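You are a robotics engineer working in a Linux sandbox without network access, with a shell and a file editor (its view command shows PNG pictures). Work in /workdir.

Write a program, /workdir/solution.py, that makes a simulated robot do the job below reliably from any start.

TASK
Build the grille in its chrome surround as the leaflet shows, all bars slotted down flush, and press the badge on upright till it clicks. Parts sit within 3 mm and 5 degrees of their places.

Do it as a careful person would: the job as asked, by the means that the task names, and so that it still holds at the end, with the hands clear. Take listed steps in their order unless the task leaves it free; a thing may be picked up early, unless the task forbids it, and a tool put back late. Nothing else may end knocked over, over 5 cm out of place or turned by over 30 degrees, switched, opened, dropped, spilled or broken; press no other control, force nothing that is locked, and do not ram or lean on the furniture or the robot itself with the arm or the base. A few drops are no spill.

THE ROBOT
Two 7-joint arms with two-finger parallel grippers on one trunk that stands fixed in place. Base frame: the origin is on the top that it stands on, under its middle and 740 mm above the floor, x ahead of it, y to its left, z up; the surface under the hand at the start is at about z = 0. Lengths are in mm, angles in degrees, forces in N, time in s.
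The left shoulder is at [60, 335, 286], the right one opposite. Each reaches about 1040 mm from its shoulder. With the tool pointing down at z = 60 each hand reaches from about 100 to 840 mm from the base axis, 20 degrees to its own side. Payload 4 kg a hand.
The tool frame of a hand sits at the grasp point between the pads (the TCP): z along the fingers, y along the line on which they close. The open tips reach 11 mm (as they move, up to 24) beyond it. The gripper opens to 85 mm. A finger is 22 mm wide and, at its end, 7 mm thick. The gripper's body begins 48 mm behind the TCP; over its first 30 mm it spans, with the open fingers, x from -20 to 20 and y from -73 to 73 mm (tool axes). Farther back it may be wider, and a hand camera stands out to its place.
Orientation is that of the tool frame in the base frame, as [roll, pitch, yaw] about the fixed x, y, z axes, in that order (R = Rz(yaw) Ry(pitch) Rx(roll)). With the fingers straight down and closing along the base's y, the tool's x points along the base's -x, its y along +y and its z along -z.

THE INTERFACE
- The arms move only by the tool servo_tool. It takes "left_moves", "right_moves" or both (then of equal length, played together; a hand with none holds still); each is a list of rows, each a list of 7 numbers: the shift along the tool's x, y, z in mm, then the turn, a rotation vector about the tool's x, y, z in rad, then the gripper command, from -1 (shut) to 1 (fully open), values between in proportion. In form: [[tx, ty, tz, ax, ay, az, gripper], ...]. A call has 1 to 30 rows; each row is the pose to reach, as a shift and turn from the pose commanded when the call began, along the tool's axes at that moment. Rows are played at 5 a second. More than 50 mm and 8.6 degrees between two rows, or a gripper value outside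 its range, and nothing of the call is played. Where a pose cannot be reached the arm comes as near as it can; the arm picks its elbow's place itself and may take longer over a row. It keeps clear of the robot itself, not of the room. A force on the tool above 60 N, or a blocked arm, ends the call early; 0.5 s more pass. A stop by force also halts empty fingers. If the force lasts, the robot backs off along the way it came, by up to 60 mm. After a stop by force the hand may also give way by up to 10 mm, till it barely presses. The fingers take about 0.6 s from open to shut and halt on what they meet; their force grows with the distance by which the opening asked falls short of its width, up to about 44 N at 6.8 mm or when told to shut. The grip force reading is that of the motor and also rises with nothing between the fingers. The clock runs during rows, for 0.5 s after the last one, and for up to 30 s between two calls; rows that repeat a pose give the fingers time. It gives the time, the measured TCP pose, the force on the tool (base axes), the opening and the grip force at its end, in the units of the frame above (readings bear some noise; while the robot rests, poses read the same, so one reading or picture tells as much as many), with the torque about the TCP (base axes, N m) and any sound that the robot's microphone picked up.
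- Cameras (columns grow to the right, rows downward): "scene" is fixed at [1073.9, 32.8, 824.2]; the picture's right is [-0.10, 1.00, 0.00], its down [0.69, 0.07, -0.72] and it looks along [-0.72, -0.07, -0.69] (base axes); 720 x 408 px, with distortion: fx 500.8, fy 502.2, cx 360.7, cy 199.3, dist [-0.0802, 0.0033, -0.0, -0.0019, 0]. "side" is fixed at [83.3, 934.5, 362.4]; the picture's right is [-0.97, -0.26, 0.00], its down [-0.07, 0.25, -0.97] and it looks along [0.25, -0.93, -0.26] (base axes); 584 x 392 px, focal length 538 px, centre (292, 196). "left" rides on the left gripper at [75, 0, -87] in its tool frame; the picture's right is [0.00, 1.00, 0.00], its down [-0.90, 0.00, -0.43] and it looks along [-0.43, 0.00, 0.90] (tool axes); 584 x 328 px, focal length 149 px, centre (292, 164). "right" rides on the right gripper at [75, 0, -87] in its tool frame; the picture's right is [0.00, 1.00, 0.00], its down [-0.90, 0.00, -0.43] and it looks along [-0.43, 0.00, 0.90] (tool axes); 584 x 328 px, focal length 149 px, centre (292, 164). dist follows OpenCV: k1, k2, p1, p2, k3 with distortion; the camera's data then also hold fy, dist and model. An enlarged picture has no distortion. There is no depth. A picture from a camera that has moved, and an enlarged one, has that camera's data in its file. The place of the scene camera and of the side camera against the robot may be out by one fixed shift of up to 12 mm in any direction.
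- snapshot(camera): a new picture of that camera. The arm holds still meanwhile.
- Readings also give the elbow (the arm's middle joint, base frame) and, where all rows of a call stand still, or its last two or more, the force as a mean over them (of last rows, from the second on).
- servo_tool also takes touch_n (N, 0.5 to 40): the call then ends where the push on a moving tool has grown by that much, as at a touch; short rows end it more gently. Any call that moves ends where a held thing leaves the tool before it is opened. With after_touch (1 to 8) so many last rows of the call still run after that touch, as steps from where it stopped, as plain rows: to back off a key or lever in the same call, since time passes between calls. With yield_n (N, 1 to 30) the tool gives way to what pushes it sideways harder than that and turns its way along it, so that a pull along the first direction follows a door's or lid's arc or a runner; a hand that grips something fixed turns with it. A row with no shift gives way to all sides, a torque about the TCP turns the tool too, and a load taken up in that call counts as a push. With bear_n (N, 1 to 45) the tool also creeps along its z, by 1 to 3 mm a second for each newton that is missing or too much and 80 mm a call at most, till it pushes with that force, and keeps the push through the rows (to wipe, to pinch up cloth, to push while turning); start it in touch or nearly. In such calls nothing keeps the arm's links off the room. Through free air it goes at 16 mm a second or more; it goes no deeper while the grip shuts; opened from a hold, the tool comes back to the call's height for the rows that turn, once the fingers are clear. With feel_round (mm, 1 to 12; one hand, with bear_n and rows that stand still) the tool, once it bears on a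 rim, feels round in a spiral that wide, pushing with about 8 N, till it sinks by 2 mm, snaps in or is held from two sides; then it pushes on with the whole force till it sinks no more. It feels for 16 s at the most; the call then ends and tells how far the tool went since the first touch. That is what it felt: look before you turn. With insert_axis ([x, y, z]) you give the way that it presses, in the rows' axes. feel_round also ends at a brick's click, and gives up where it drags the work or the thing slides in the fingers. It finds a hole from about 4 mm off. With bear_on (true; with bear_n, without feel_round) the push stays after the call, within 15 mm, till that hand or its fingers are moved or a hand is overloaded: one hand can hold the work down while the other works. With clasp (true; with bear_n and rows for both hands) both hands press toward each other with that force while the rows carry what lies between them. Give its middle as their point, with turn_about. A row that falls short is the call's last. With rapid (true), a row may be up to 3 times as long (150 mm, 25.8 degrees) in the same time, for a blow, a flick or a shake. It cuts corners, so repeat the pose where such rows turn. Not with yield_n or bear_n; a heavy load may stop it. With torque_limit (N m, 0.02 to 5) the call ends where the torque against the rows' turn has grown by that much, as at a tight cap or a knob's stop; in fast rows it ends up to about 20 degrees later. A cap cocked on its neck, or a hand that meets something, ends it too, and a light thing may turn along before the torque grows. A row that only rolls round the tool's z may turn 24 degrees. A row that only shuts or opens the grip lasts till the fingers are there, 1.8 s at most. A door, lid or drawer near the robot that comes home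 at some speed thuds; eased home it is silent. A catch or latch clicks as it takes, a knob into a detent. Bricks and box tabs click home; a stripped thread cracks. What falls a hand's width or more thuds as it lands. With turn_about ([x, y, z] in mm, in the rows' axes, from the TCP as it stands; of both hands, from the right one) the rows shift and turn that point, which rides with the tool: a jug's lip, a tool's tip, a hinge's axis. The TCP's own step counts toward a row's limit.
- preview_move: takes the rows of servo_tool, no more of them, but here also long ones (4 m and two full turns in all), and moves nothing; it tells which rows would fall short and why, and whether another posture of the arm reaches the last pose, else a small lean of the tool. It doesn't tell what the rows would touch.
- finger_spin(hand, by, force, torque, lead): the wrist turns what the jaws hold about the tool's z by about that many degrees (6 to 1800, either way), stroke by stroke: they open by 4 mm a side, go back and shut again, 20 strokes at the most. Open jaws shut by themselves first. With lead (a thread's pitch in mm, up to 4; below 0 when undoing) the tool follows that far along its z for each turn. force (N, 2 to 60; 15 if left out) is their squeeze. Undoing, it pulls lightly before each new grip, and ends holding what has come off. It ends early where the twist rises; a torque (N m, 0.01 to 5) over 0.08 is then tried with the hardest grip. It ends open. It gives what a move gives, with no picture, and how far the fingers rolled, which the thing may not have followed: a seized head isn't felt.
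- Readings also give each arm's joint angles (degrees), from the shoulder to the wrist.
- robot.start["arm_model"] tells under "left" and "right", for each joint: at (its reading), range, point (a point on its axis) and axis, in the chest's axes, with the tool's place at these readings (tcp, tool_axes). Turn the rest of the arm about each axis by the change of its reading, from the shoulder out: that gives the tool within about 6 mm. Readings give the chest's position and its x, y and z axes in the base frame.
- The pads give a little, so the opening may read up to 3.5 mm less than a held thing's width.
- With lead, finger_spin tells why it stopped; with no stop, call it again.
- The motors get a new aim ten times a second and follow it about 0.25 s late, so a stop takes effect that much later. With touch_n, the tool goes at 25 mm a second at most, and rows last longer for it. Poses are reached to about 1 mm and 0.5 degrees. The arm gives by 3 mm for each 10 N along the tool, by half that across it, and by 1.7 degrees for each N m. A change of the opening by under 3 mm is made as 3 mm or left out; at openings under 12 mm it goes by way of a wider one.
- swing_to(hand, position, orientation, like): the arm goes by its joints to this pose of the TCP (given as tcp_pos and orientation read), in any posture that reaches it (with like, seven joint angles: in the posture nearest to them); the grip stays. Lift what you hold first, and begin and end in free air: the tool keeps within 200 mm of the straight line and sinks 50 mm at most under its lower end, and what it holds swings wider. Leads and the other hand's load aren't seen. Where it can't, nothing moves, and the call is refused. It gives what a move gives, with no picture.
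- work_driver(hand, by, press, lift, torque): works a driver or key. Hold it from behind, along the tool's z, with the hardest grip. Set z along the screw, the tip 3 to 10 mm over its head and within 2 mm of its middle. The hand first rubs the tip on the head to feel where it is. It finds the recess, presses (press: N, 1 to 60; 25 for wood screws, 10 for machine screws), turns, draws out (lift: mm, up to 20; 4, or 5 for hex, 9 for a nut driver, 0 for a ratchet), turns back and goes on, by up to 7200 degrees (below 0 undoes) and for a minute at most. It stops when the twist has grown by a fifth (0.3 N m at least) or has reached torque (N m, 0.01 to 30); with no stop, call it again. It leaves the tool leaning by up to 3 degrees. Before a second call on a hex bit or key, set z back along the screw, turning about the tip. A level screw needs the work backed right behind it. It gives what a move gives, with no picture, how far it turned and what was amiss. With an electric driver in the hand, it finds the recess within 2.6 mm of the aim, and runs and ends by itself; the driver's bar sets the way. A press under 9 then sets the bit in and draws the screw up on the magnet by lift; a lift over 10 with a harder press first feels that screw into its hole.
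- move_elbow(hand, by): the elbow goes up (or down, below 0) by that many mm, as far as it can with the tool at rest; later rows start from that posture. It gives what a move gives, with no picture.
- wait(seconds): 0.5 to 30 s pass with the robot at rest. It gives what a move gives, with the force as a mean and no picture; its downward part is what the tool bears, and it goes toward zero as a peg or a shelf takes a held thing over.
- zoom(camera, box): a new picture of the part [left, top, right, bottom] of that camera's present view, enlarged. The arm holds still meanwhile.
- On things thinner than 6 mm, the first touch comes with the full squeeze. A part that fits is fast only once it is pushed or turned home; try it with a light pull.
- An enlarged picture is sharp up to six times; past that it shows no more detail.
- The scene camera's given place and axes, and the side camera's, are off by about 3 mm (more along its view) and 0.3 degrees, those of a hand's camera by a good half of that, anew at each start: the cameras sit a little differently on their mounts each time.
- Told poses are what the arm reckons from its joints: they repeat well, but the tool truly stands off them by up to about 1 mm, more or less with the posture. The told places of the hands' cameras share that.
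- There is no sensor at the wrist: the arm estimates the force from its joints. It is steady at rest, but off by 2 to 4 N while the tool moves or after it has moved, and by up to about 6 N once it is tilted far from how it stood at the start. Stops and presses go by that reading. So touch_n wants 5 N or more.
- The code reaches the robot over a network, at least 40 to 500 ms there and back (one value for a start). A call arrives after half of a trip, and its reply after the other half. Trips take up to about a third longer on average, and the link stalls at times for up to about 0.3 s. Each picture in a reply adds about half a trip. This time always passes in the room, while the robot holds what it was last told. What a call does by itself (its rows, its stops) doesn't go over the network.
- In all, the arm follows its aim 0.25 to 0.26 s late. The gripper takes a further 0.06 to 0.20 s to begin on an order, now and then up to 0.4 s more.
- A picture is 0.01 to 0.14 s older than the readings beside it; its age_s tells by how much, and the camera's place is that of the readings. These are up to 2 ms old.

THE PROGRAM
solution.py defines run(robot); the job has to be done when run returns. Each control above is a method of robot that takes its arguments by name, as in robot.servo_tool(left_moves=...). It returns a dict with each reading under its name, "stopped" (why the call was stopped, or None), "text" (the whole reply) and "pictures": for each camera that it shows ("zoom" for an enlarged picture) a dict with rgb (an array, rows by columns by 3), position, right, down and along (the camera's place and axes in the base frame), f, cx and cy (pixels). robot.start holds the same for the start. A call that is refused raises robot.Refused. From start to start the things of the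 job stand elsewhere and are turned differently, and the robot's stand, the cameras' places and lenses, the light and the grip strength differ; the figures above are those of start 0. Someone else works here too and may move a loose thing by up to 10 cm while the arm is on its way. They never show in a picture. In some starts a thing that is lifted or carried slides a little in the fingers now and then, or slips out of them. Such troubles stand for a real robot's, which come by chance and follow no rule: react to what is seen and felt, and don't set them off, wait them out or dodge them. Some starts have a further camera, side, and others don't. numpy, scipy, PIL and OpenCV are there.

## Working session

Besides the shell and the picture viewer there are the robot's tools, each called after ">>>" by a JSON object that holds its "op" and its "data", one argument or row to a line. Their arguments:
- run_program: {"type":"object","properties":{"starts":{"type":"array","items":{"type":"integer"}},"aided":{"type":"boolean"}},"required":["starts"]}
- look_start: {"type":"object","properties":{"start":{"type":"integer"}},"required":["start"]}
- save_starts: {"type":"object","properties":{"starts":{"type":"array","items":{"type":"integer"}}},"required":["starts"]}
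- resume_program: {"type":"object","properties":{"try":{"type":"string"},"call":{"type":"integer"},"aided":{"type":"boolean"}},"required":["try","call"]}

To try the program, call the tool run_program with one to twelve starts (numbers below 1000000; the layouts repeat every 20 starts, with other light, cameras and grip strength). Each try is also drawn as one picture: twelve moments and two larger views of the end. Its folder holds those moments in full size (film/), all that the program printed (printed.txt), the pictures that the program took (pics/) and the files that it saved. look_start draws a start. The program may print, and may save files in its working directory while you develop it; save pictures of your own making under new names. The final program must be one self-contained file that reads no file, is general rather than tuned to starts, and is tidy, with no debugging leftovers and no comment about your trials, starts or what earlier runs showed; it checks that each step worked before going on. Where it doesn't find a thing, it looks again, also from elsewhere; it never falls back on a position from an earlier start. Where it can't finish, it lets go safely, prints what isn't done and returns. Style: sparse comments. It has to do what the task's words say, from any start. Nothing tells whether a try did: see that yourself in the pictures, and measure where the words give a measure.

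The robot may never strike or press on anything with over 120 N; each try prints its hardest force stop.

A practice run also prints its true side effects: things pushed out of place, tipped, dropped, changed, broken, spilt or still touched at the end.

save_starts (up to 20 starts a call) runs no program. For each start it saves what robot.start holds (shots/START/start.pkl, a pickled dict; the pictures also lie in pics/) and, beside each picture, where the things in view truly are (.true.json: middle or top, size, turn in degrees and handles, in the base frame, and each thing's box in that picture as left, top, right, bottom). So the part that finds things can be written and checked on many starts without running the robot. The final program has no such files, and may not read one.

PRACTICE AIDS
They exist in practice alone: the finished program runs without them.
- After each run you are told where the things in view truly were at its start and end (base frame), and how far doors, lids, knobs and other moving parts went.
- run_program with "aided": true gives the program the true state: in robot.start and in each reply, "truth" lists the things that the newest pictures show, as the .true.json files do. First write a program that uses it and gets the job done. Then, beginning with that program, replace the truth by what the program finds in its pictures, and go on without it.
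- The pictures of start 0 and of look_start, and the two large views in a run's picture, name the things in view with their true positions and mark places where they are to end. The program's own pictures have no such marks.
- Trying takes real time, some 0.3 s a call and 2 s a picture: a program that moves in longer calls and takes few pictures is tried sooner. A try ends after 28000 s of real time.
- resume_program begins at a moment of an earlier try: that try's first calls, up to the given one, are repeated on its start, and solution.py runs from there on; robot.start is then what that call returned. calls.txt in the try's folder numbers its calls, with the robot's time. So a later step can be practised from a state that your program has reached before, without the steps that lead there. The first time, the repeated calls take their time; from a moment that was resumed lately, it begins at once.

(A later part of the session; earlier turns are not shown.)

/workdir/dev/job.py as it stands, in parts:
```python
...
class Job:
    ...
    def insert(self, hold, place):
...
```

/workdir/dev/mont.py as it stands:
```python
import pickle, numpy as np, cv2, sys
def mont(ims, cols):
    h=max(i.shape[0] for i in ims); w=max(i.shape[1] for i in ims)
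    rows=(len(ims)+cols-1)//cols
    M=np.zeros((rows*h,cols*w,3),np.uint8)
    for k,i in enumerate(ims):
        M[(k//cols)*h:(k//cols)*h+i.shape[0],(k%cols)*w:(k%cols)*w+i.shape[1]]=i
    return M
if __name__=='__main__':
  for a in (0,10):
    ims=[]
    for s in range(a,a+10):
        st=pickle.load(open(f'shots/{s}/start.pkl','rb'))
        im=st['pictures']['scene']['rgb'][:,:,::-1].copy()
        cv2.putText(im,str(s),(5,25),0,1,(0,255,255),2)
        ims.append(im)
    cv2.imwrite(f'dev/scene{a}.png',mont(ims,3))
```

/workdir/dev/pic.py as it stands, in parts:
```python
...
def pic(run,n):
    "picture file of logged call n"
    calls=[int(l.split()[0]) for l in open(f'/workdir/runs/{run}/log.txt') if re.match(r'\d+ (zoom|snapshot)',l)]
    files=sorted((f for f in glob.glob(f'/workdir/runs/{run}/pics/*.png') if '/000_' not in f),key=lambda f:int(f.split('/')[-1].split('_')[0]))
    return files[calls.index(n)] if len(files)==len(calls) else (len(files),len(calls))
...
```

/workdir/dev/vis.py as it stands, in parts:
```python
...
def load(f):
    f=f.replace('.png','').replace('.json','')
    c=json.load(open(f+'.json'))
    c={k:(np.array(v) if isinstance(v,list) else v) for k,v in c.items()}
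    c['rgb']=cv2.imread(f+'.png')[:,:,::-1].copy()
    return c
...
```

```bash
cd /workdir; cat dev/see.py
```

```text
# The kit. The board's frame has x toward the badge's socket and y along the long bars.
BAR_HEIGHT = 24.0
RACK_TOP = 32.0
FLOOR = 16.0
SCREW_TOP = 15.0
BOARD = np.array([107.0, 223.0])
SCREWS = np.array([[-1, -1], [-1, 1], [1, -1], [1, 1]]) * [96.0, 213.0]
SOCKET = (96.0, 0.0, 50.4)
# Length, x, y and yaw of each bar, in the leaflet's order.
PLACES = ([(length, x, 0, 90) for length, x in ((386, -18), (386, 18), (286, -54), (286, 54))]
          + [(length, 0, y * side, 0) for length, y in ((157, 22), (149, 66), (131, 110), (99, 154)) for side in (1, -1)])
LENGTHS = np.array([99, 131, 149, 157, 286, 386])


class Plan:
    """A view redrawn from above on the level plane z; columns run along x, rows along y."""

    def __init__(self, view, z, centre, half, pitch):
        half = np.broadcast_to(half, 2)
        self.xs = centre[0] + np.arange(-half[0], half[0], pitch)
        self.ys = centre[1] + np.arange(-half[1], half[1], pitch)
        self.z, self.pitch = z, pitch
        self.points = grid(z * Z, X, self.xs, Y, self.ys)
        self.seen = view.shows(self.points)
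        self.rgb = view.sample(self.points)

    def point(self, column, row):
        return np.array([self.xs[0] + column * self.pitch, self.ys[0] + row * self.pitch, self.z])

    def balanced(self):
        """Colours in units of the bench's grey."""
        rgb = self.rgb[self.seen][::7]
        grey = rgb[np.ptp(rgb, axis=1) < 0.3 * rgb.max(1)]
        grey = grey[grey.sum(1) <= np.percentile(grey.sum(1), 70)] if len(grey) > 50 else rgb
        return self.rgb / np.maximum(np.median(grey, axis=0), 10)


def warmth(rgb):
    return (rgb[..., 0] - rgb[..., 2]) / (rgb.sum(-1) + 0.1 * rgb.mean())


def wood_mask(plan):
    rgb = cv2.GaussianBlur(plan.balanced(), (0, 0), 1.0)
    return plan.seen & (warmth(rgb) > 0.13) & (rgb[..., 1] > 1.15 * rgb[..., 2])


class Board:
    def __init__(self, x, y, yaw):
        self.centre, self.yaw = np.array([x, y, 0.0]), yaw

    def point(self, x, y, z):
        return self.centre + turn(Z, self.yaw) @ [x, y, z]

    def local(self, points):
        return (np.asarray(points) - self.centre) @ turn(Z, self.yaw)

    def screws(self):
        return np.array([self.point(x, y, SCREW_TOP) for x, y in SCREWS])

    def covers(self, points, margin=0.0):
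        return np.all(np.abs(self.local(points)[..., :2]) < BOARD + margin, axis=-1)


def find_board(view):
    """Match the wooden rim round the oval against the wood in the view."""
    plan = Plan(view, FLOOR, [380, 0], [380, 700], 3.0)
    wood = wood_mask(plan).astype(np.float32)
    span = np.arange(-90, 91) * plan.pitch
    cells = grid(0 * Z, X, span, Y, span)
    best = (0.0, None)
    for yaw in np.arange(-88.0, 90.0, 2.0):
        u, v = np.moveaxis(np.abs(cells @ turn(Z, yaw))[..., :2], -1, 0)
        rim = (u < BOARD[0]) & (v < BOARD[1]) & (np.hypot(u / 96, v / 218) > 1)
        bare = (np.hypot(u / 80, v / 200) < 1) | ((np.maximum(u - BOARD[0], v - BOARD[1]) // 12) == 0)
        match = cv2.filter2D(wood, -1, (rim.astype(np.float32) - bare) / np.float32(rim.sum()),
                             borderType=cv2.BORDER_CONSTANT)
        _, score, _, place = cv2.minMaxLoc(match)
        if score > best[0]:
            best = (score, Board(*plan.point(*place)[:2], yaw))
    return best[1] if best[0] > 0.5 else None


def find_screw(view, guess, reach=14.0):
    """The pixel of a grey screw head on wood near the guess."""
    if not view.shows(guess, 25):
        return None
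    plan = Plan(view, guess[2], guess, reach + 8, 0.25)
    warm = warmth(plan.rgb)
    radius = np.hypot(*np.mgrid[-28:29, -28:29]) * plan.pitch
    head, wood = radius < 3.2, (radius > 5.5) & (radius < 7)
    mean = [cv2.filter2D(warm, -1, (k / k.sum()).astype(np.float32)) for k in (head, wood)]
    spread = np.sqrt(np.abs(cv2.filter2D(warm ** 2, -1, (wood / wood.sum()).astype(np.float32)) - mean[1] ** 2))
    score = (mean[1] - mean[0] - 2 * spread)[30:-30, 30:-30]
    if score.max() < 0.07:
        return None
    row, column = np.add(np.unravel_index(score.argmax(), score.shape), 30)
    rows, columns = np.indices(warm.shape)
    for _ in range(3):
        radius = np.hypot(columns - column, rows - row) * plan.pitch
        low, high = np.median(warm[radius < 2.5]), np.median(warm[(radius > 5.5) & (radius < 7)])
        weight = np.clip(2 * (high - warm) / (high - low) - 0.5, 0, 1) * (radius < 6)
        column, row = (weight * columns).sum() / weight.sum(), (weight * rows).sum() / weight.sum()
    size = np.sqrt(weight.sum() / np.pi) * plan.pitch
    return view.project(plan.point(column, row)) if 3.0 < size < 5.6 else None


class Bar:
    """A bar standing on edge, given by the middle of its top."""

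    def __init__(self, top, yaw, length):
        self.top, self.yaw, self.length = np.asarray(top, float), wrap(yaw, 180), length
        self.misses = 0

    def centre(self):
        return self.top - BAR_HEIGHT / 2 * Z

    def kind(self):
        return int(LENGTHS[np.abs(LENGTHS - self.length).argmin()])

    def ends(self, extra=0.0):
        return self.top + np.outer([-1, 1], heading(self.yaw)) * (self.length / 2 + extra)


def find_bars(view, z=RACK_TOP):
    """Thin, straight, bright lines. Gives each with a flag: are both its ends in view?"""
    plan = Plan(view, z, view.position - [120, 0, 0], [380, 520], 1.0)
    grey = plan.balanced().min(-1)
    xx, yy, xy = (ndimage.gaussian_filter(grey, 1.5, order=o) for o in ((0, 2), (2, 0), (1, 1)))
    ridge = 2.25 * (np.hypot((xx - yy) / 2, xy) - (xx + yy) / 2)
    level = ndimage.gaussian_filter(grey, 1.0)
    ground = cv2.morphologyEx(level, cv2.MORPH_OPEN, np.ones((13, 13), np.uint8))
    inside = ndimage.binary_erosion(plan.seen, iterations=4)
    mask = inside & (ridge > 0.12) & (ridge > 0.6 * ndimage.maximum_filter(ridge, 3)) & (level > 1.35 * ground) & (ground < 1.9)
    points, strength = plan.points[mask][:, :2], ridge[mask]
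    direction = np.degrees(0.5 * np.arctan2(2 * xy, xx - yy))[mask]
    votes = np.zeros((180, 1800))
    for angle in range(180):
        near = np.abs(wrap(direction - angle, 180)) < 12
        offset = points[near] @ heading(angle + 90)[:2]
        votes[angle] = np.bincount(np.clip(offset + 900.5, 0, 1799).astype(int), np.minimum(strength[near], 0.5), 1800)
    votes = ndimage.uniform_filter1d(votes, 3, axis=1)
    peaks = np.argwhere((votes == ndimage.maximum_filter(votes, (3, 5))) & (votes > 4))
    free, bars = np.ones(len(points), bool), []
    for angle, offset in sorted(peaks.tolist(), key=lambda peak: -votes[tuple(peak)])[:150]:
        along, middle = heading(angle)[:2], (offset - 900) * heading(angle + 90)[:2]
        run = None
        for _ in range(3):
            across = (points - middle) @ [-along[1], along[0]]
            near = np.flatnonzero(free & (np.abs(across) < 2) & (np.abs(wrap(direction - bearing(along), 180)) < 25))
            near = near[np.argsort(points[near] @ along)]
            run = max(np.split(near, np.flatnonzero(np.diff(points[near] @ along) > 13) + 1), key=len)
            if len(run) < 40:
                break
            middle = np.average(points[run], axis=0, weights=strength[run] ** 2)
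            along = np.linalg.svd((points[run] - middle) * strength[run, None], full_matrices=False)[2][0]
        if len(run) < 40:
            continue
        s = (points[run] - middle) @ along
        bar = Bar(at_height(middle + along * (s.max() + s.min()) / 2, z), bearing(along), np.ptp(s))
        if bar.length > 50 and len(np.unique(s.astype(int))) > 0.7 * bar.length:
            free &= (np.abs((points - middle) @ [-along[1], along[0]]) > 9) | (np.abs((points - bar.top[:2]) @ along) > bar.length / 2 + 6)
            bars.append((bar, bool(view.shows(bar.ends(12), 4).all())))
    return bars


def edge(s, values, level):
    """Where a profile that starts above the level first falls through it."""
    below = np.flatnonzero(values < level)
    if len(below) == 0 or below[0] == 0:
        return None
    i = below[0]
    return s[i - 1] + (s[i] - s[i - 1]) * (values[i - 1] - level) / (values[i - 1] - values[i])


def trace_top(view, origin, along, first, last, reach=8.0):
    """Points on the middle of a bar's bright top, between two distances along a guessed line."""
    across = np.cross(Z, along)
    s, t = np.arange(first, last, 0.5), np.arange(-reach - 5, reach + 5.01, 0.1)
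    points = grid(origin, across, t, along, s)
    grey = view.sample(points).min(-1)
    grey[~view.shows(points).all(1)] = 0
    found = []
    for k in range(0, len(s) - 5, 6):
        profile = grey[k:k + 6].mean(0)
        core = ndimage.uniform_filter1d(profile, 25)
        score = core[40:-40] - np.maximum(core[:-80], core[80:])
        i = score.argmax() + 40
        if score.max() > 0.15 * core[i] + 4:
            sides = [edge(t[i::d], profile[i::d], (core[i] + profile[i::d][:45].min()) / 2) for d in (-1, 1)]
            if None not in sides and 1.8 < sides[1] - sides[0] < 5.5:
                found.append(origin + s[k:k + 6].mean() * along + np.mean(sides) * across)
    return found


def fit_line(points, along):
    """A level line through the points, stray ones left out: a point on it and its direction."""
    points = np.array(points)
    if len(points) < 4:
        return None
    middle, across = np.median(points, axis=0), np.cross(Z, along)
    s, t = (points - middle) @ along, (points - middle) @ across
    i, j = np.triu_indices(len(s), 1)
    far = np.abs(s[i] - s[j]) > 0.25 * np.ptp(s)
    slope = np.median((t[i] - t[j])[far] / (s[i] - s[j])[far])
    good = np.abs(t - slope * s - np.median(t - slope * s)) < 0.5
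    if good.sum() < max(4, 0.5 * len(s)):
        return None
    slope, offset = np.polyfit(s[good], t[good], 1)
    return middle + offset * across, (along + slope * across) / np.hypot(1, slope)


def find_end(view, guess, outward, reach=14.0):
    """How far beyond the guess the bright top ends."""
    s = np.arange(-reach - 8, reach + 8, 0.1)
    points = grid(guess, np.cross(Z, outward), np.linspace(-0.8, 0.8, 5), outward, s)
    profile = view.sample(points).min(-1).mean(1)
    mean = ndimage.uniform_filter1d(profile, 40)
    drop = (mean[:-60] - mean[60:]) * view.shows(points[:, 2])[60:] * view.shows(points[:, 2])[:-60]
    i = drop[20:-20].argmax() + 50
    high, low = mean[i - 30], mean[i + 30]
    if high < 1.25 * low + 4:
        return None
    return edge(s[i - 30:], profile[i - 30:], (high + low) / 2)


def measure_bar(views, guess):
    """Refine a bar from views that hold its first and its last end."""
    along, half = heading(guess.yaw), guess.length / 2
    span = min(half, 90)
    line = fit_line(trace_top(views[0], guess.top, along, 6 - half, span - half)
                    + trace_top(views[-1], guess.top, along, half - span, half - 6), along)
    if line is None:
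        return None
    along = line[1]
    middle = line[0] + along * ((guess.top - line[0]) @ along)
    back, ahead = (find_end(view, middle + d * half * along, d * along) for view, d in ((views[0], -1), (views[-1], 1)))
    if back is None or ahead is None:
        return None
    return Bar(middle + along * (ahead - back) / 2, bearing(along), guess.length + back + ahead)


def calibrate(sightings, board):
    """The camera's trim and the board's place that best explain sightings of the screws."""
    def misfit(x):
        screws = Board(*x[6:9]).screws() + x[9] * Z
        errors = []
        for picture, index, pixel in sightings:
            view = View(picture, x[:6])
            errors += list((view.project(screws[index]) - pixel) * np.linalg.norm(screws[index] - view.position) / view.f)
        return np.r_[np.array(errors) / 0.2, x[:3] / 2, x[3:6] / 0.17, x[9] / 0.5]

    fit = least_squares(misfit, np.r_[np.zeros(6), board.centre[:2], board.yaw, 0], loss="soft_l1")
    return fit.x[:6], Board(*fit.x[6:9]), 0.2 * np.abs(fit.fun[:-7]).max()


class Leaflet:
    """The leaflet on its easel as a wedge; foot is the middle of its lower edge, yaw points behind it."""
    WIDTH, HEIGHT, DEPTH, LEAN = 420.0, 265.0, 195.0, np.radians(30)

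    def __init__(self, foot, yaw):
        self.foot, self.yaw = foot, yaw

    def distance(self, points):
        u, v, z = np.moveaxis((points - self.foot) @ turn(Z, self.yaw), -1, 0)
        front = z * np.sin(self.LEAN) - u * np.cos(self.LEAN)
        return np.maximum.reduce([front, np.abs(v) - self.WIDTH / 2, z - self.HEIGHT, u - self.DEPTH])

    def hides(self, view, point):
        behind = view.position + (point - view.position) * view.position[2] / (view.position[2] - point[2])
        return self.distance(np.linspace(behind, view.position, 80)).min() < 8


def find_leaflet(view):
    """The lower edge of a large white sheet."""
    plan = Plan(view, 0.0, view.position, [220, 480], 2.0)
    light = plan.rgb.mean(-1) * plan.seen
    outlines = []
    for share in (0.75, 0.85, 0.65):
        white = (light > share * np.percentile(light[plan.seen], 93)).astype(np.uint8)
        white = cv2.morphologyEx(cv2.morphologyEx(white, cv2.MORPH_CLOSE, np.ones((3, 3))), cv2.MORPH_OPEN, np.ones((4, 4)))
        outlines += cv2.findContours(white, cv2.RETR_EXTERNAL, cv2.CHAIN_APPROX_SIMPLE)[0]
    for outline in outlines:
        corners = np.array([plan.point(*c) for c in cv2.approxPolyDP(cv2.convexHull(outline), 3, True)[:, 0]])
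        if len(corners) < 3 or cv2.contourArea(outline) * plan.pitch ** 2 < 8000:
            continue
        for a, b in zip(corners, np.roll(corners, 1, axis=0)):
            behind = np.cross(Z, b - a)
            behind *= np.sign(behind @ (corners.mean(0) - a))
            if abs(np.linalg.norm(b - a) - Leaflet.WIDTH) < 30 and behind @ (a + b) > 0 and view.shows([a, b], 5).all():
                return Leaflet((a + b) / 2 - 5 * unit(behind), bearing(behind))
    return None


def merge_bars(sightings):
    """Join sightings of the same bar; one that was seen whole counts as it is."""
    bars = []
    for bar, whole in sorted(sightings, key=lambda s: (not s[1], -s[0].length)):
        for i, (known, complete) in enumerate(bars):
            s, t = ((bar.ends() - known.top) @ turn(Z, known.yaw))[:, :2].T
            if np.abs(t).max() < 9 and s.min() < known.length / 2 - 10 and s.max() > 10 - known.length / 2:
                if not complete:
                    low, high = min(s.min(), -known.length / 2), max(s.max(), known.length / 2)
                    bars[i] = (Bar(known.top + heading(known.yaw) * (low + high) / 2, known.yaw, high - low), False)
                break
        else:
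            bars.append((bar, whole))
    return [bar for bar, _ in bars if abs(bar.length - bar.kind()) < 16]


class Badge:
    """centre is the middle of the face; the columns of axes are the peaks' way, its left, and the face's normal."""
    RADIUS, THICKNESS, HEIGHT, TIPPED = 17.5, 11.0, 21.0, 39.0

    def __init__(self, centre, axes):
        self.centre, self.axes = centre, axes
        self.normal, self.peaks = axes[:, 2], bearing(axes[:, 0])
        self.tilt = float(np.degrees(np.arccos(np.clip(self.normal[2], -1, 1))))


def badge_face(span):
    """The light parts of the face on a square grid: mountain, underline and ring."""
    fine = np.arange(-200, 201) / 10
    face = (np.abs(np.hypot(*np.meshgrid(fine, fine)) - 13.2) < 0.6).astype(np.float32) * 0.8
    for outline in ([(6.6, 2.5), (0.1, -1.5), (3.3, -3.9), (-5.9, -9.7), (-5.9, 9.7)],
                    [(-7.9, -8.3), (-9.2, -8.3), (-9.2, 8.3), (-7.9, 8.3)]):
        cv2.fillPoly(face, [np.round(np.array(outline) * 10 + 200).astype(np.int32)], 1.0)
    index = np.round(span * 10 + 200).astype(int)
    return ndimage.gaussian_filter(face, 6)[np.ix_(index, index)]


def standard(values):
    return (values - values.mean()) / (values.std() + 1e-6)


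def find_red(view, z=15.0):
    """Places of red spots of about the badge's size, the largest first."""
    plan = Plan(view, z, view.position - [120, 0, 0], [380, 520], 1.5)
    r, g, b = np.moveaxis(plan.balanced(), -1, 0)
    red = plan.seen & (r > 1.7 * g) & (r > 1.7 * b) & (g < 1.3 * b + 0.1) & (r > 0.6)
    labels, count = ndimage.label(ndimage.binary_closing(red, iterations=4))
    spots = [(np.count_nonzero(red & (labels == k + 1)) * plan.pitch ** 2, box) for k, box in enumerate(ndimage.find_objects(labels))]
    return [plan.point((box[1].start + box[1].stop) / 2, (box[0].start + box[0].stop) / 2)
            for area, box in sorted(spots, key=lambda spot: -spot[0])
            if area > 80 and max(s.stop - s.start for s in box) * plan.pitch < 65]


def fit_badge(views, guess, normals=None):
    """The pose at which the face's pattern best matches the views; None if it does not match."""
    span, wide = np.arange(-15, 15.1, 0.5), np.arange(-35, 35.1, 0.5)
    face, radius = badge_face(span), np.hypot(*np.meshgrid(span, span))
    inside = radius < 14.8
    ring = standard(np.exp(-((radius - 13.2) / 0.9) ** 2)[(radius > 11) & (radius < 15)])
    kernel = np.zeros(radius.shape, np.float32)
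    kernel[(radius > 11) & (radius < 15)] = ring / len(ring)
    flat = grid(np.zeros(3), X, span, Y, span)[inside]
    pattern = standard(face[inside])
    greens = [ndimage.gaussian_filter(v.rgb[..., 1].astype(float), 0.4 * v.f / np.linalg.norm(guess - v.position)) for v in views]

    def misfit(centre, axes, count=len(views)):
        points = centre + flat @ axes.T
        return np.concatenate([standard(ndimage.map_coordinates(green, (view.project(points) - 0.5).T[::-1], order=1, mode="nearest"))
                               - pattern for view, green in zip(views[:count], greens)])

    def start(normal):
        axes = Rotation.align_vectors([normal], [Z])[0].as_matrix()
        points = grid(guess, axes[:, 0], wide, axes[:, 1], wide)
        rgb = views[0].sample(points)
        match = cv2.filter2D(rgb[..., 1] / (rgb[..., 0] + 20), -1, kernel)
        centre = points[np.unravel_index(match.argmax(), match.shape)]
        turned = [axes @ turn(Z, angle) for angle in range(0, 360, 10)]
        return min(((np.mean(misfit(centre, a, 1) ** 2), centre, a) for a in turned), key=lambda found: found[0])

    def refine(_, centre, axes):
        sight = unit(centre - views[0].position)
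        centre = min((centre + sight * d for d in np.arange(-16, 16.1, 1)), key=lambda c: np.mean(misfit(c, axes) ** 2))
        fit = least_squares(lambda x: np.r_[misfit(centre + x[:3], axes @ Rotation.from_rotvec(x[3:] / 15).as_matrix()), x],
                            np.zeros(6), max_nfev=25)
        return np.mean(fit.fun ** 2), Badge(centre + fit.x[:3], axes @ Rotation.from_rotvec(fit.x[3:] / 15).as_matrix())

    if normals is None:
        normals = [Z] + [turn(Z, a) @ turn(Y, Badge.TIPPED) @ Z for a in range(0, 360, 20)]
    starts = sorted((start(n) for n in normals if n @ unit(views[0].position - guess) > 0.2), key=lambda found: found[0])
    error, badge = min((refine(*found) for found in starts[:4]), key=lambda found: found[0])
    badge.error = error
    return badge if error < 0.6 else None
```

```bash
cd /workdir; cat dev/job.py; cat dev/debug.py; cat dev/build.sh
```

```text
# Outline of the hand in its own frame, for keeping it clear of things.
HAND = np.array([[x, y, z] for xs, half, zs in (((-11, 11), 25, (TIP,)), ((-20, 20), 73, (-48,)),
                                                ((89,), 14, (-73, -101)), ((-70, 85), 45, (-140, -170)),
                                                ((-45, 45), 45, (-230, -300)))
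                 for x in xs for y in (-half, half) for z in zs], float)
AHEAD = attitude(180)
HIGH = 325.0
CARRY = 68.0


class Trouble(Exception):
    pass


class Slipped(Trouble):
    pass


class Hold:
    """A thing in a hand, given by the tool's place and axes in the thing's own frame."""

    def __init__(self, arm, place, axes):
        self.arm, self.place, self.axes = arm, place, axes

    def tool(self, centre, axes):
        return centre + axes @ self.place, axes @ self.axes

    def thing(self):
        axes = self.arm.R @ self.axes.T
        return self.arm.p - axes @ self.place, axes

    def in_tool(self, points):
        return (points - self.place) @ self.axes


def face_hold(arm, pitch=0.0, along=0.0):
    """A bar held by its faces from above, the camera looking along it."""
    axes, depth = attitude(0, pitch), 18.0 if pitch == 0 else 14.0
    return Hold(arm, np.array([along, 0, BAR_HEIGHT / 2 - 9]) - axes[:, 2] * (TIP + 9 - depth), axes)


def outline(length):
    return grid(np.zeros(3), X, np.linspace(-0.5, 0.5, 11) * length, Z, [-BAR_HEIGHT / 2, BAR_HEIGHT / 2]).reshape(-1, 3)


class Job:
    def __init__(self, robot):
        self.robot = robot
        self.left, self.right = Arm(robot, "left"), Arm(robot, "right")
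        self.board = self.leaflet = self.working = None
        self.boards, self.bars, self.false_bars = {}, [], []

    # Getting about

    def clearance(self, places, axes, body=HAND):
        """The least room that points of the tool have over these poses."""
        points = np.reshape(places, (-1, 1, 3)) + body @ np.reshape(axes, (-1, 3, 3)).transpose(0, 2, 1)
        gaps = [np.linalg.norm(points[..., :2] - post, axis=-1) - 60
                for post in ((0, 0), self.left.shoulder[:2], self.right.shoulder[:2])]
        return np.min(gaps + ([self.leaflet.distance(points)] if self.leaflet else []))

    def path_clearance(self, arm, path, body=HAND):
        return min(self.clearance(*arm.course(a, b, np.linspace(0, 1, 14)), body) for a, b in zip(path, path[1:]))

    def go(self, arm, p, R=None, step=40.0):
        stopped = arm.move(p, R, step)
        if stopped and "left the tool" in stopped:
            raise Slipped("a part slipped out of the fingers")
        if stopped:
            raise Trouble(f"the {arm.name} hand did not get through ({stopped})")

    def travel(self, arm, p, R=AHEAD):
        """Take the empty hand to a pose: up, across and down, over the leaflet if need be."""
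        if self.working not in (None, arm):
            self.park(self.working)
        self.working = arm
        for z in (max(arm.p[2], p[2], 110), HIGH):
            if self.board and self.path_clearance(arm, [(at_height(arm.p, z), arm.R), (at_height(p, z), R)]) > 30:
                break
        if z > arm.p[2] + 5:
            self.go(arm, at_height(arm.aim, z))
        if z > p[2] + 5:
            self.go(arm, at_height(p, z), R)
        self.go(arm, p, R)

    def park(self, arm):
        self.working = None
        p = np.array([380, 520 * arm.side, HIGH])
        self.travel(arm, p)
        self.working = None
        if np.abs(arm.joints[[2, 4]]).max() > 20:
            arm.swing(p + 40 * Z, AHEAD)

    def ease(self, arm):
        """Bring the elbow back up when it has wandered."""
        if np.abs(arm.joints[[2, 4]]).max() > 50:
            self.park(arm)

    def carry(self, arm, p, R, load):
        """Carry a load (points in the tool's frame) low, by the shortest roomy way."""
        body, start, goal = np.vstack([HAND, load]), (arm.aim, arm.aim_axes), (p, R)
        turns = arm.course(start, goal, np.linspace(0, 1, 5))[1]
        vias = [(np.array([x, y, max(p[2], arm.aim[2])]), axes) for x in self.board.centre[0] + np.arange(-60, 121, 30)
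                for y in np.linspace(arm.aim[1], p[1], 5) for axes in turns]
        paths = [[start, goal]] + [[start, via, goal] for via in vias if arm.reaches(*via)]
        paths.append([start] + [(at_height(q, HIGH), axes) for q, axes in (start, goal)] + [goal])

        def cost(path):
            length = sum(np.hypot(np.linalg.norm(b[0] - a[0]), 80 * np.linalg.norm(b[1] - a[1])) for a, b in zip(path, path[1:]))
            return length + 40 * max(0, 45 - self.path_clearance(arm, path, body))

        path = paths[0] if self.path_clearance(arm, paths[0], body) > 40 else min(paths, key=cost)
        for pose in path[1:]:
            self.go(arm, *pose, step=25)

    # Looking round

    def overview(self, arm, x, y):
        p = np.array([x, y, HIGH])
        self.travel(arm, p)
        return arm.look([at_height(p + dx * X, RACK_TOP) for dx in (-220, 230)])

    def locate(self):
        for arm in (self.left, self.right):
            self.go(arm, at_height(arm.p, max(arm.p[2], HIGH)))
        for arm in (self.left, self.right):
            self.park(arm)
        for arm, x, y in ((self.right, 330, -50), (self.left, 420, 150), (self.right, 420, -250)):
            board = find_board(self.overview(arm, x, y))
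            if board:
                break
        else:
            raise Trouble("the surround was not found")
        for ahead, aside in ((150, 0), (130, -80), (130, 80), (200, 0)):
            self.leaflet = self.leaflet or find_leaflet(self.overview(self.right, *board.point(ahead, aside, 0)[:2]))
        self.board = board
        note("leaflet", self.leaflet and (self.leaflet.foot, self.leaflet.yaw))

    def hidden(self, view, point):
        return self.leaflet is not None and self.leaflet.hides(view, point)

    def calibrate(self, arm):
        """Find the hand camera's trim and the board's place, as this arm reckons it, from the board's screws."""
        board, sightings = self.board, []
        for x, y, z, yaw in ((-30, 0, 170, 180), (0, -95, 170, 90), (0, 245, 170, 90), (0, -115, 70, 90)):
            self.travel(arm, board.point(x, y * arm.side, z), attitude(board.yaw + yaw * arm.side))
            camera = arm.p + arm.R @ MOUNT
            for index, screw in enumerate(board.screws()):
                if yaw == 180 or np.linalg.norm((screw - camera)[:2]) < 200:
                    view = arm.look(screw)
                    pixel = find_screw(view, screw)
                    if pixel is not None:
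                        sightings.append((view.picture, index, pixel))
        if len(sightings) < 6:
            raise Trouble("the board's screws were not found")
        arm.trim, self.boards[arm], error = calibrate(sightings, board)
        self.board = self.boards[arm]
        note("cal", arm.name, len(sightings), arm.trim, self.board.centre, round(self.board.yaw, 2), round(error, 2))

    def nearer_arm(self, p):
        return self.left if p[1] > self.board.centre[1] else self.right

    def survey(self, arm):
        """List the loose bars on this arm's side."""
        sightings = []
        for x in (300, 550):
            view = self.overview(arm, x, self.board.centre[1] + 350 * arm.side)
            sightings += [(bar, whole) for bar, whole in find_bars(view)
                          if not self.board.covers(bar.top, 5) and not self.hidden(view, bar.top)]
        found = [bar for bar in merge_bars(sightings) if self.nearer_arm(bar.top) is arm]
        self.bars = found + [bar for bar in self.bars if self.nearer_arm(bar.top) is not arm]
        note("survey", arm.name, [(b.kind(), round(b.length), b.top[:2].round().tolist()) for b in found])

    # The bars

    def seat(self, arm, place):
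        """Centre and axes of a place in the grille, the way round that suits the arm."""
        _, x, y, yaw = place
        board = self.boards[arm]
        return self.facing(arm, board.point(x, y, FLOOR + BAR_HEIGHT / 2), board.yaw + yaw)

    def facing(self, arm, centre, yaw):
        return centre, turn(Z, min((yaw, yaw + 180), key=lambda a: abs(arm.twist(centre, attitude(a)))))

    def choose(self, place):
        """A loose bar for this place and a hold that reaches both."""
        bars = sorted((bar for bar in self.bars if abs(bar.length - place[0]) < 7 or bar.kind() == place[0]),
                      key=lambda bar: (bar.misses, bar.kind() != place[0], bar.top[0] * np.sign(place[2] + 0.5)))
        for bar in bars:
            arms = sorted((self.left, self.right), key=lambda arm: arm is not self.nearer_arm(bar.top))
            for hold in [face_hold(arm, -pitch) for arm in arms for pitch in range(0, 22, 3)]:
                poses = self.facing(hold.arm, bar.centre(), bar.yaw), self.seat(hold.arm, place)
                if all(hold.arm.reaches(*hold.tool(centre + dz * Z, axes)) for centre, axes in poses for dz in (0, 80)):
                    return bar, hold
        return None, None

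    def inspect(self, arm, bar):
        """Measure a loose bar from straight above."""
        axes, long = self.facing(arm, bar.top, bar.yaw)[1], bar.length > 200
        p = at_height(bar.top - axes[:, 0] * (15 if long else -45), 250 if long else 200)
        while not arm.reaches(p, axes @ DOWN) and p[2] < HIGH:
            p = p + [8, 0, 8]
        self.travel(arm, p, axes @ DOWN)
        ends, along = bar.ends(20), heading(bar.yaw)
        views = [arm.look([end, end - d * 100 * along]) for end, d in zip(ends, (-1, 1))] if long else [arm.look(ends)]
        return measure_bar(views, bar)

    def fetch(self, place):
        """Lift a bar of the place's length out of its rack."""
        for _ in range(6):
            guess, hold = self.choose(place)
            if guess is None:
                for arm in sorted((self.left, self.right), key=lambda arm: arm is not self.working):
                    self.survey(arm)
                continue
            self.bars.remove(guess)
            arm = hold.arm
            self.ease(arm)
            bar = self.inspect(arm, guess)
            note("bar", place, arm.name, hold.place.round(), bar and (bar.top, round(bar.yaw, 2), round(bar.length, 2)))
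            if bar is None or abs(bar.length - bar.kind()) > 3.5:
                self.survey(self.nearer_arm(guess.top))
                self.false_bars.append(guess.top)
                for other in self.bars:
                    other.misses = sum(np.linalg.norm(other.top - top) < 10 for top in self.false_bars)
                continue
            if bar.kind() != place[0]:
                self.bars.append(bar)
                continue
            p, R = hold.tool(*self.facing(arm, bar.centre(), bar.yaw))
            arm.grip(22)
            self.travel(arm, p + 45 * Z, R)
            self.go(arm, p + 24 * Z, R, step=10)
            if not arm.move(p, R, step=5, touch_n=10):
                arm.grip(0)
                if 1.5 < arm.width < 4.5:
                    self.go(arm, p + (CARRY - bar.centre()[2]) * Z, R, step=10)
                    return hold
                arm.grip(22)
            self.go(arm, p + 70 * Z, R, step=15)
        raise Trouble(f"no {place[0]} mm bar could be picked up")

    def insert(self, hold, place):
        arm = hold.arm
        centre, axes = self.seat(arm, place)
        p, R = hold.tool(centre, axes)
        self.carry(arm, p + (CARRY - centre[2]) * Z, R, hold.in_tool(outline(place[0])))
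        self.go(arm, p + 31 * Z, R, step=5)
        for dz in (26, -4):
            stopped = arm.move(p + dz * Z, R, step=2, touch_n=12, free=dz > 20)
            if stopped:
                break
        note("    ", (arm.p - p) @ axes, arm.force, (stopped or '')[28:60])
        arm.grip(15)
        self.go(arm, at_height(arm.aim, 115), R, step=15)

    def run(self):
        self.locate()
        for arm in (self.right, self.left):
            self.calibrate(arm)
            self.survey(arm)
        for place in PLACES:
            self.insert(self.fetch(place), place)
        self.park(self.working)


def run(robot):
    try:
        Job(robot).run()
    except Trouble as trouble:
        print("Not done:", trouble)


import pickle as _pk
class _Log:
    def __init__(s, robot):
        s._r = robot; s.start = robot.start; s.Refused = robot.Refused; s.n = 0; s.truth = robot.start.get('truth')
        s.f = open('log.txt', 'w')
    def __getattr__(s, name):
        fn = getattr(s._r, name)
        def call(**kw):
            r = fn(**kw); s.n += 1
            if name in ('zoom', 'snapshot'):
                s.truth = r.get('truth')
                s.f.write('%d %s %s\n' % (s.n, name, kw['camera']))
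                if s.truth: s.f.write('    T ' + '; '.join('%s %s L%d y%d t%d' % (t['name'].replace('grille ', '')[:5], t['centre'], t['size'][0], t['yaw'], t['tilt']) for t in (s.truth['things'] if isinstance(s.truth, dict) else s.truth) if t['centre'][2] > 34 or t['tilt'] and 'leaf' not in t['name']) + '\n')
            elif 'clock' in r:
                h = kw.get('hand') or ('left' if 'left_moves' in kw else 'right')
                o = {k: v for k, v in kw.items() if not k.endswith('moves')}
                extra = [l for l in r['text'].split('\n') if not l.startswith(('left', 'right', 'chest', 'clock'))]
                s.f.write('%d %s %.1f %s p%s o%s F%s w%s g%s j%s %s %s %s\n' % (s.n, name[:5], r['clock'], h[0], r[h+'_tcp_pos'], r[h+'_orientation'], r[h+'_contact_force'], r[h+'_grip_width'], r[h+'_finger_force'], [round(j) for j in r[h+'_joint angles']], o or '', r['stopped'] or '', extra or ''))
            s.f.flush()
            return r
        return call
_run = run
_L = [None]
def note(*a):
    with open('notes.txt', 'a') as f: print('#%d' % _L[0].n, *a, file=f)
def _things(robot):
    T = robot.truth or []
    return T['things'] if isinstance(T, dict) else T
def held(robot, hold):
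    c = hold.top() - 12*Z
    T = [t for t in _things(robot) if 'bar' in t['name']]
    if not T: return None
    t = min(T, key=lambda t: np.linalg.norm(c - t['centre']))
    return 'HELD', (t['centre'] - c) @ turn(Z, hold.arm.yaw), t['tilt']
def odd(robot):
    return [(t['size'][0], t['centre'], t['yaw'], t['tilt']) for t in _things(robot) if 'bar' in t['name'] and (t['tilt'] or t['centre'][2] not in (20, 28))]
def placed(robot, seat):
    c = seat.top - 12*Z
    T = [t for t in _things(robot) if 'bar' in t['name']]
    if not T: return None
    t = min(T, key=lambda t: np.linalg.norm(c - t['centre']) + abs(t['size'][0] - seat.length))
    return t['centre'], t['yaw'], t['tilt'], t['size'][0]
def run(robot):
    np.set_printoptions(precision=2, suppress=True, linewidth=160)
    _L[0] = _Log(robot)
    _run(_L[0])
cd /workdir; cat dev/core.py dev/see.py dev/job.py $1 dev/debug.py > solution.py; python3 -m pyflakes solution.py 2>/dev/null; python3 -c "import ast;ast.parse(open('solution.py').read())"
```

```bash
cd /workdir; cat dev/e4.py dev/lib.py dev/pic.py dev/m.py; cat dev/vis.py; python3 - <<'E'
import pickle,glob,numpy as np
for d in sorted(glob.glob('runs/011_start*')):
    try: D=pickle.load(open(d+'/drops.pkl','rb'))
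    except Exception as e: print(d,e); continue
    for s in D:
        t=s['t']; print(d[-7:],s['idx'],t['size'][0],t['centre'],t['yaw'],t['tilt'])
print(D[0]['t']); print(D[0].keys())
E
```

```text
def run(robot):
    J = Job(robot); J.locate()
    for A in (J.right, J.left): J.calibrate(A); J.survey(A)
    rng = np.random.default_rng(int(abs(J.left.trim[0]) * 1e6))
    samples = []
    first = rng.integers(3)
    for k, place in enumerate(PLACES):
        try:
            hold = J.fetch(place); A = hold.arm
            if k % 3 != first and k != 11: J.insert(hold, place); continue
            c0 = hold.thing()[0]
            centre, axes = J.seat(A, place); p, R = hold.tool(centre, axes); p = p + (CARRY - centre[2]) * Z
            path = []; go = J.go; J.go = lambda arm, p, R, step: path.append((p, R))
            J.carry(A, p, R, hold.in_tool(outline(place[0]))); J.go = go
            d = np.linalg.norm(path[0][0] - A.aim); n = int(rng.integers(1, 11))
            sh = np.minimum(np.cumsum(np.r_[0.3, 0.7, np.ones(12)])[:n + 3] * min(22, d / 8) / d, 1)
            P, Q = A.course((A.aim, A.aim_axes), path[0], sh)
            rows = np.column_stack([(P - A.aim) @ A.aim_axes, Rotation.from_matrix(A.aim_axes.T @ Q).as_rotvec(), np.where(np.arange(len(P)) < n - 1, -1, -0.65)])
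            A.read(robot.servo_tool(**{A.name + '_moves': rows.tolist()})); A.aim, A.aim_axes, A.opening = A.p, A.R, 15
        except Trouble as t:
            note('TROUBLE', t); continue
        mid = (c0 + A.p) / 2
        J.overview(A, max(mid[0], 280), mid[1]); i0 = robot.n
        T = [t for t in _things(robot) if 'bar' in t['name'] and t['size'][0] == place[0]]
        T.sort(key=lambda t: np.linalg.norm((t['centre'] - mid)[:2]) + 100 * (t['tilt'] < 3))
        if not T: continue
        t = T[0]; c = np.array(t['centre']); a = heading(t['yaw']); idx = [i0]
        for lat in (-110, 110, 0):
            q = at_height(c + lat * np.cross(Z, a) + 10 * X, 230 if place[0] < 200 else 300) - (45 * X if lat == 0 else 0)
            while not A.reaches(q, AHEAD) and q[2] < 400: q = q + [8, 0, 8]
            J.travel(A, q); A.look([c + s * a * (place[0] / 2 + 25) + w * np.cross(Z, a) for s in (-1, 1) for w in (-35, 35)]); idx.append(robot.n)
        note('DROP', place[0], n, c0.round(), t['centre'], t['yaw'], t['tilt'], t['foot_top_z'])
        samples.append(dict(idx=idx, t=t, trim=A.trim, mid=mid, board=(J.board.centre, J.board.yaw), leaf=(J.leaflet.foot, J.leaflet.yaw), all=_things(robot), bars=[(b.top, b.yaw, b.length) for b in J.bars]))
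        _pk.dump(samples, open('drops.pkl', 'wb'))
import sys,json,glob,time
sys.path.insert(0,'/workdir/dev')
from vis import load
from mont import mont
exec(open('/workdir/dev/core.py').read()+open('/workdir/dev/see.py').read())
np.set_printoptions(precision=2,suppress=True,linewidth=160)
def pics(d): return sorted(f for f in glob.glob(d+'/pics/*.png') if '/000_' not in f)
def truth(s):
    import pickle
    th={}
    for f in glob.glob(f'/workdir/shots/{s%20}/pics/*.true.json'):
        for t in json.load(open(f))['things']: th[(t['name'],tuple(t['centre']))]=t
    return list(th.values())
import sys,glob,re
def pic(run,n):
    "picture file of logged call n"
    calls=[int(l.split()[0]) for l in open(f'/workdir/runs/{run}/log.txt') if re.match(r'\d+ (zoom|snapshot)',l)]
    files=sorted((f for f in glob.glob(f'/workdir/runs/{run}/pics/*.png') if '/000_' not in f),key=lambda f:int(f.split('/')[-1].split('_')[0]))
    return files[calls.index(n)] if len(files)==len(calls) else (len(files),len(calls))
if __name__=='__main__':
    for a in sys.argv[1:]:
        r,n=a.split(':'); print(pic(r,int(n)))
import sys, cv2, numpy as np
sys.path.insert(0,'/workdir/dev')
from mont import mont
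# usage: m.py out cols scale rot files...
out, cols, sc, rot = sys.argv[1], int(sys.argv[2]), float(sys.argv[3]), int(sys.argv[4])
ims=[]
for f in sys.argv[5:]:
    im=cv2.imread(f)
    if rot: im=im[::-1,::-1].copy()
    im=cv2.resize(im,None,fx=sc,fy=sc,interpolation=cv2.INTER_CUBIC if sc>=1 else cv2.INTER_AREA)
    cv2.putText(im,f.split('/')[-1][:-4],(3,14),0,0.5,(0,255,255),1)
    ims.append(im)
cv2.imwrite(out,mont(ims,cols))
import json, glob, cv2, numpy as np
def load(f):
    f=f.replace('.png','').replace('.json','')
    c=json.load(open(f+'.json'))
    c={k:(np.array(v) if isinstance(v,list) else v) for k,v in c.items()}
    c['rgb']=cv2.imread(f+'.png')[:,:,::-1].copy()
    return c
def proj(c,P):
    d=np.asarray(P,float)-c['position']
    z=d@c['along']
    return np.stack([c['cx']+c['f']*(d@c['right'])/z, c['cy']+c['f']*(d@c['down'])/z],-1)
def ray(c,uv):
    d=c['along']+c['right']*(uv[0]-c['cx'])/c['f']+c['down']*(uv[1]-c['cy'])/c['f']
    return d/np.linalg.norm(d)
def onplane(c,uv,n,k):
    d=ray(c,uv); n=np.array(n,float)
    return c['position']+d*(k-c['position']@n)/(d@n)
def tri(obs):
    A=np.zeros((3,3));b=np.zeros(3)
    for c,uv in obs:
        d=ray(c,uv);M=np.eye(3)-np.outer(d,d);A+=M;b+=M@c['position']
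    return np.linalg.solve(A,b)
def rect(c,o,a,b,ra,rb,s,grid=5):
    A=np.arange(ra[0],ra[1],1/s);B=np.arange(rb[0],rb[1],1/s)
    P=np.array(o,float)+A[None,:,None]*np.array(a,float)+B[:,None,None]*np.array(b,float)
    uv=(proj(c,P)-0.5).astype(np.float32)
    im=cv2.remap(c['rgb'],uv[...,0],uv[...,1],cv2.INTER_CUBIC)[:,:,::-1].copy()
    if grid:
        for x in np.arange(np.ceil(ra[0]/grid)*grid,ra[1],grid):
            u=int(round((x-ra[0])*s)); im[::4,min(u,im.shape[1]-1)]=(0,255,0)
            if x%(2*grid)==0: cv2.putText(im,'%d'%x,(u,10),0,0.35,(0,255,255),1)
        for y in np.arange(np.ceil(rb[0]/grid)*grid,rb[1],grid):
            v=int(round((y-rb[0])*s)); im[min(v,im.shape[0]-1),::4]=(0,255,0)
            if y%(2*grid)==0: cv2.putText(im,'%d'%y,(0,v),0,0.35,(0,255,255),1)
    return im
_start0 [71, 74, 76, 78] 386.0 [460.0, -349.0, 20.0] 0.0 90
_start0 [227, 230, 232, 234] 149.0 [260.0, 358.0, 30.0] -20.0 0
_start0 [283, 286, 288, 290] 131.0 [517.0, 340.0, 30.0] 11.0 0
start12 [108, 111, 113, 115] 286.0 [334.0, -282.0, 44.0] 24.0 90
start12 [164, 167, 169, 171] 157.0 [480.0, 243.0, 20.0] -29.0 90
start12 [258, 261, 263, 265] 131.0 [313.0, 159.0, 2.0] -2.0 90
start14 [88, 91, 93, 95] 386.0 [331.0, -293.0, 2.0] 19.0 90
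start14 [142, 145, 147, 151] 157.0 [233.0, 291.0, 30.0] 1.0 0
start14 [200, 203, 205, 207] 149.0 [465.0, 260.0, 2.0] 17.0 90
start14 [257, 260, 262, 264] 99.0 [287.0, 240.0, 10.0] 41.0 81
start14 [278, 281, 283, 285] 99.0 [443.0, 259.0, 5.0] 10.0 90
start18 [88, 91, 93, 95] 386.0 [323.0, -513.0, 2.0] 17.0 90
start18 [146, 149, 151, 153] 157.0 [341.0, 196.0, 30.0] 4.0 0
start18 [199, 202, 204, 206] 149.0 [522.0, 200.0, 12.0] 24.0 0
start18 [308, 311, 313, 315] 99.0 [325.0, 150.0, 12.0] 2.0 0
start18 [329, 332, 334, 336] 99.0 [517.0, 177.0, 2.0] 17.0 90
_start3 [109, 112, 114, 116] 286.0 [400.0, -435.0, 12.0] 10.0 0
_start3 [169, 172, 174, 176] 157.0 [366.0, 236.0, 20.0] 0.0 90
_start3 [224, 227, 229, 231] 131.0 [251.0, 91.0, 2.0] -2.0 90
_start4 [106, 109, 111, 113] 286.0 [355.0, -294.0, 2.0] 27.0 90
_start4 [164, 167, 169, 171] 157.0 [436.0, 244.0, 2.0] -18.0 90
_start4 [214, 217, 219, 221] 131.0 [266.0, 320.0, 20.0] 28.0 90
_start4 [272, 275, 277, 279] 99.0 [460.0, 176.0, 10.0] -45.0 82
_start7 [89, 92, 94, 96] 386.0 [404.0, -457.0, 30.0] 15.0 0
_start7 [147, 150, 152, 154] 157.0 [301.0, 155.0, 12.0] 14.0 0
_start7 [200, 203, 205, 207] 149.0 [493.0, 163.0, 2.0] 7.0 90
_start7 [253, 256, 258, 260] 99.0 [326.0, 84.0, 44.0] 4.0 90
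_start7 [274, 277, 279, 281] 99.0 [535.0, 241.0, 20.0] 24.0 0
_start9 [109, 112, 114, 116] 286.0 [360.0, -367.0, 30.0] 14.0 0
_start9 [164, 167, 169, 171] 157.0 [393.0, 200.0, 2.0] 9.0 90
_start9 [218, 221, 223, 225] 131.0 [272.0, 62.0, 42.0] -9.0 90
_start9 [271, 274, 276, 278] 99.0 [472.0, 290.0, 20.0] 31.0 0
{'name': 'long grille bar', 'centre': [360.0, -367.0, 30.0], 'size': [286.0, 3.0, 24.0], 'yaw': 14.0, 'tilt': 0, 'foot_top_z': [18.0, 42.0]}
dict_keys(['idx', 't', 'trim', 'mid', 'board', 'leaf', 'all', 'bars'])
```

```bash
cd /workdir; cat > dev/drops.py <<'E'
import pickle,glob,sys
sys.path.insert(0,'/workdir/dev')
from pic import pic
S=[]
for d in sorted(glob.glob('/workdir/runs/011_start*'),key=lambda d:int(d.split('start')[1])):
    for s in pickle.load(open(d+'/drops.pkl','rb')):
        s['run']=d.split('/')[-1]; s['files']=[pic(s['run'],n) for n in s['idx']]; S.append(s)
E
python3 - <<'E'
import sys; sys.path.insert(0,'/workdir/dev')
from drops import *
from mont import mont
import cv2
ims=[]
for k,s in enumerate(S):
    im=cv2.imread(s['files'][3])[::-1,::-1].copy(); im=cv2.resize(im,(390,219),interpolation=cv2.INTER_AREA)
    t=s['t']; cv2.putText(im,'%d L%d z%d t%d'%(k,t['size'][0],t['centre'][2],t['tilt']),(3,14),0,0.5,(0,255,255),1); ims.append(im)
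cv2.imwrite('/tmp/a.png',mont(ims[:16],4)); cv2.imwrite('/tmp/b.png',mont(ims[16:],4)); print(len(S), cv2.imread(S[0]['files'][3]).shape)
E
```

```text
32 (328, 584, 3)
```

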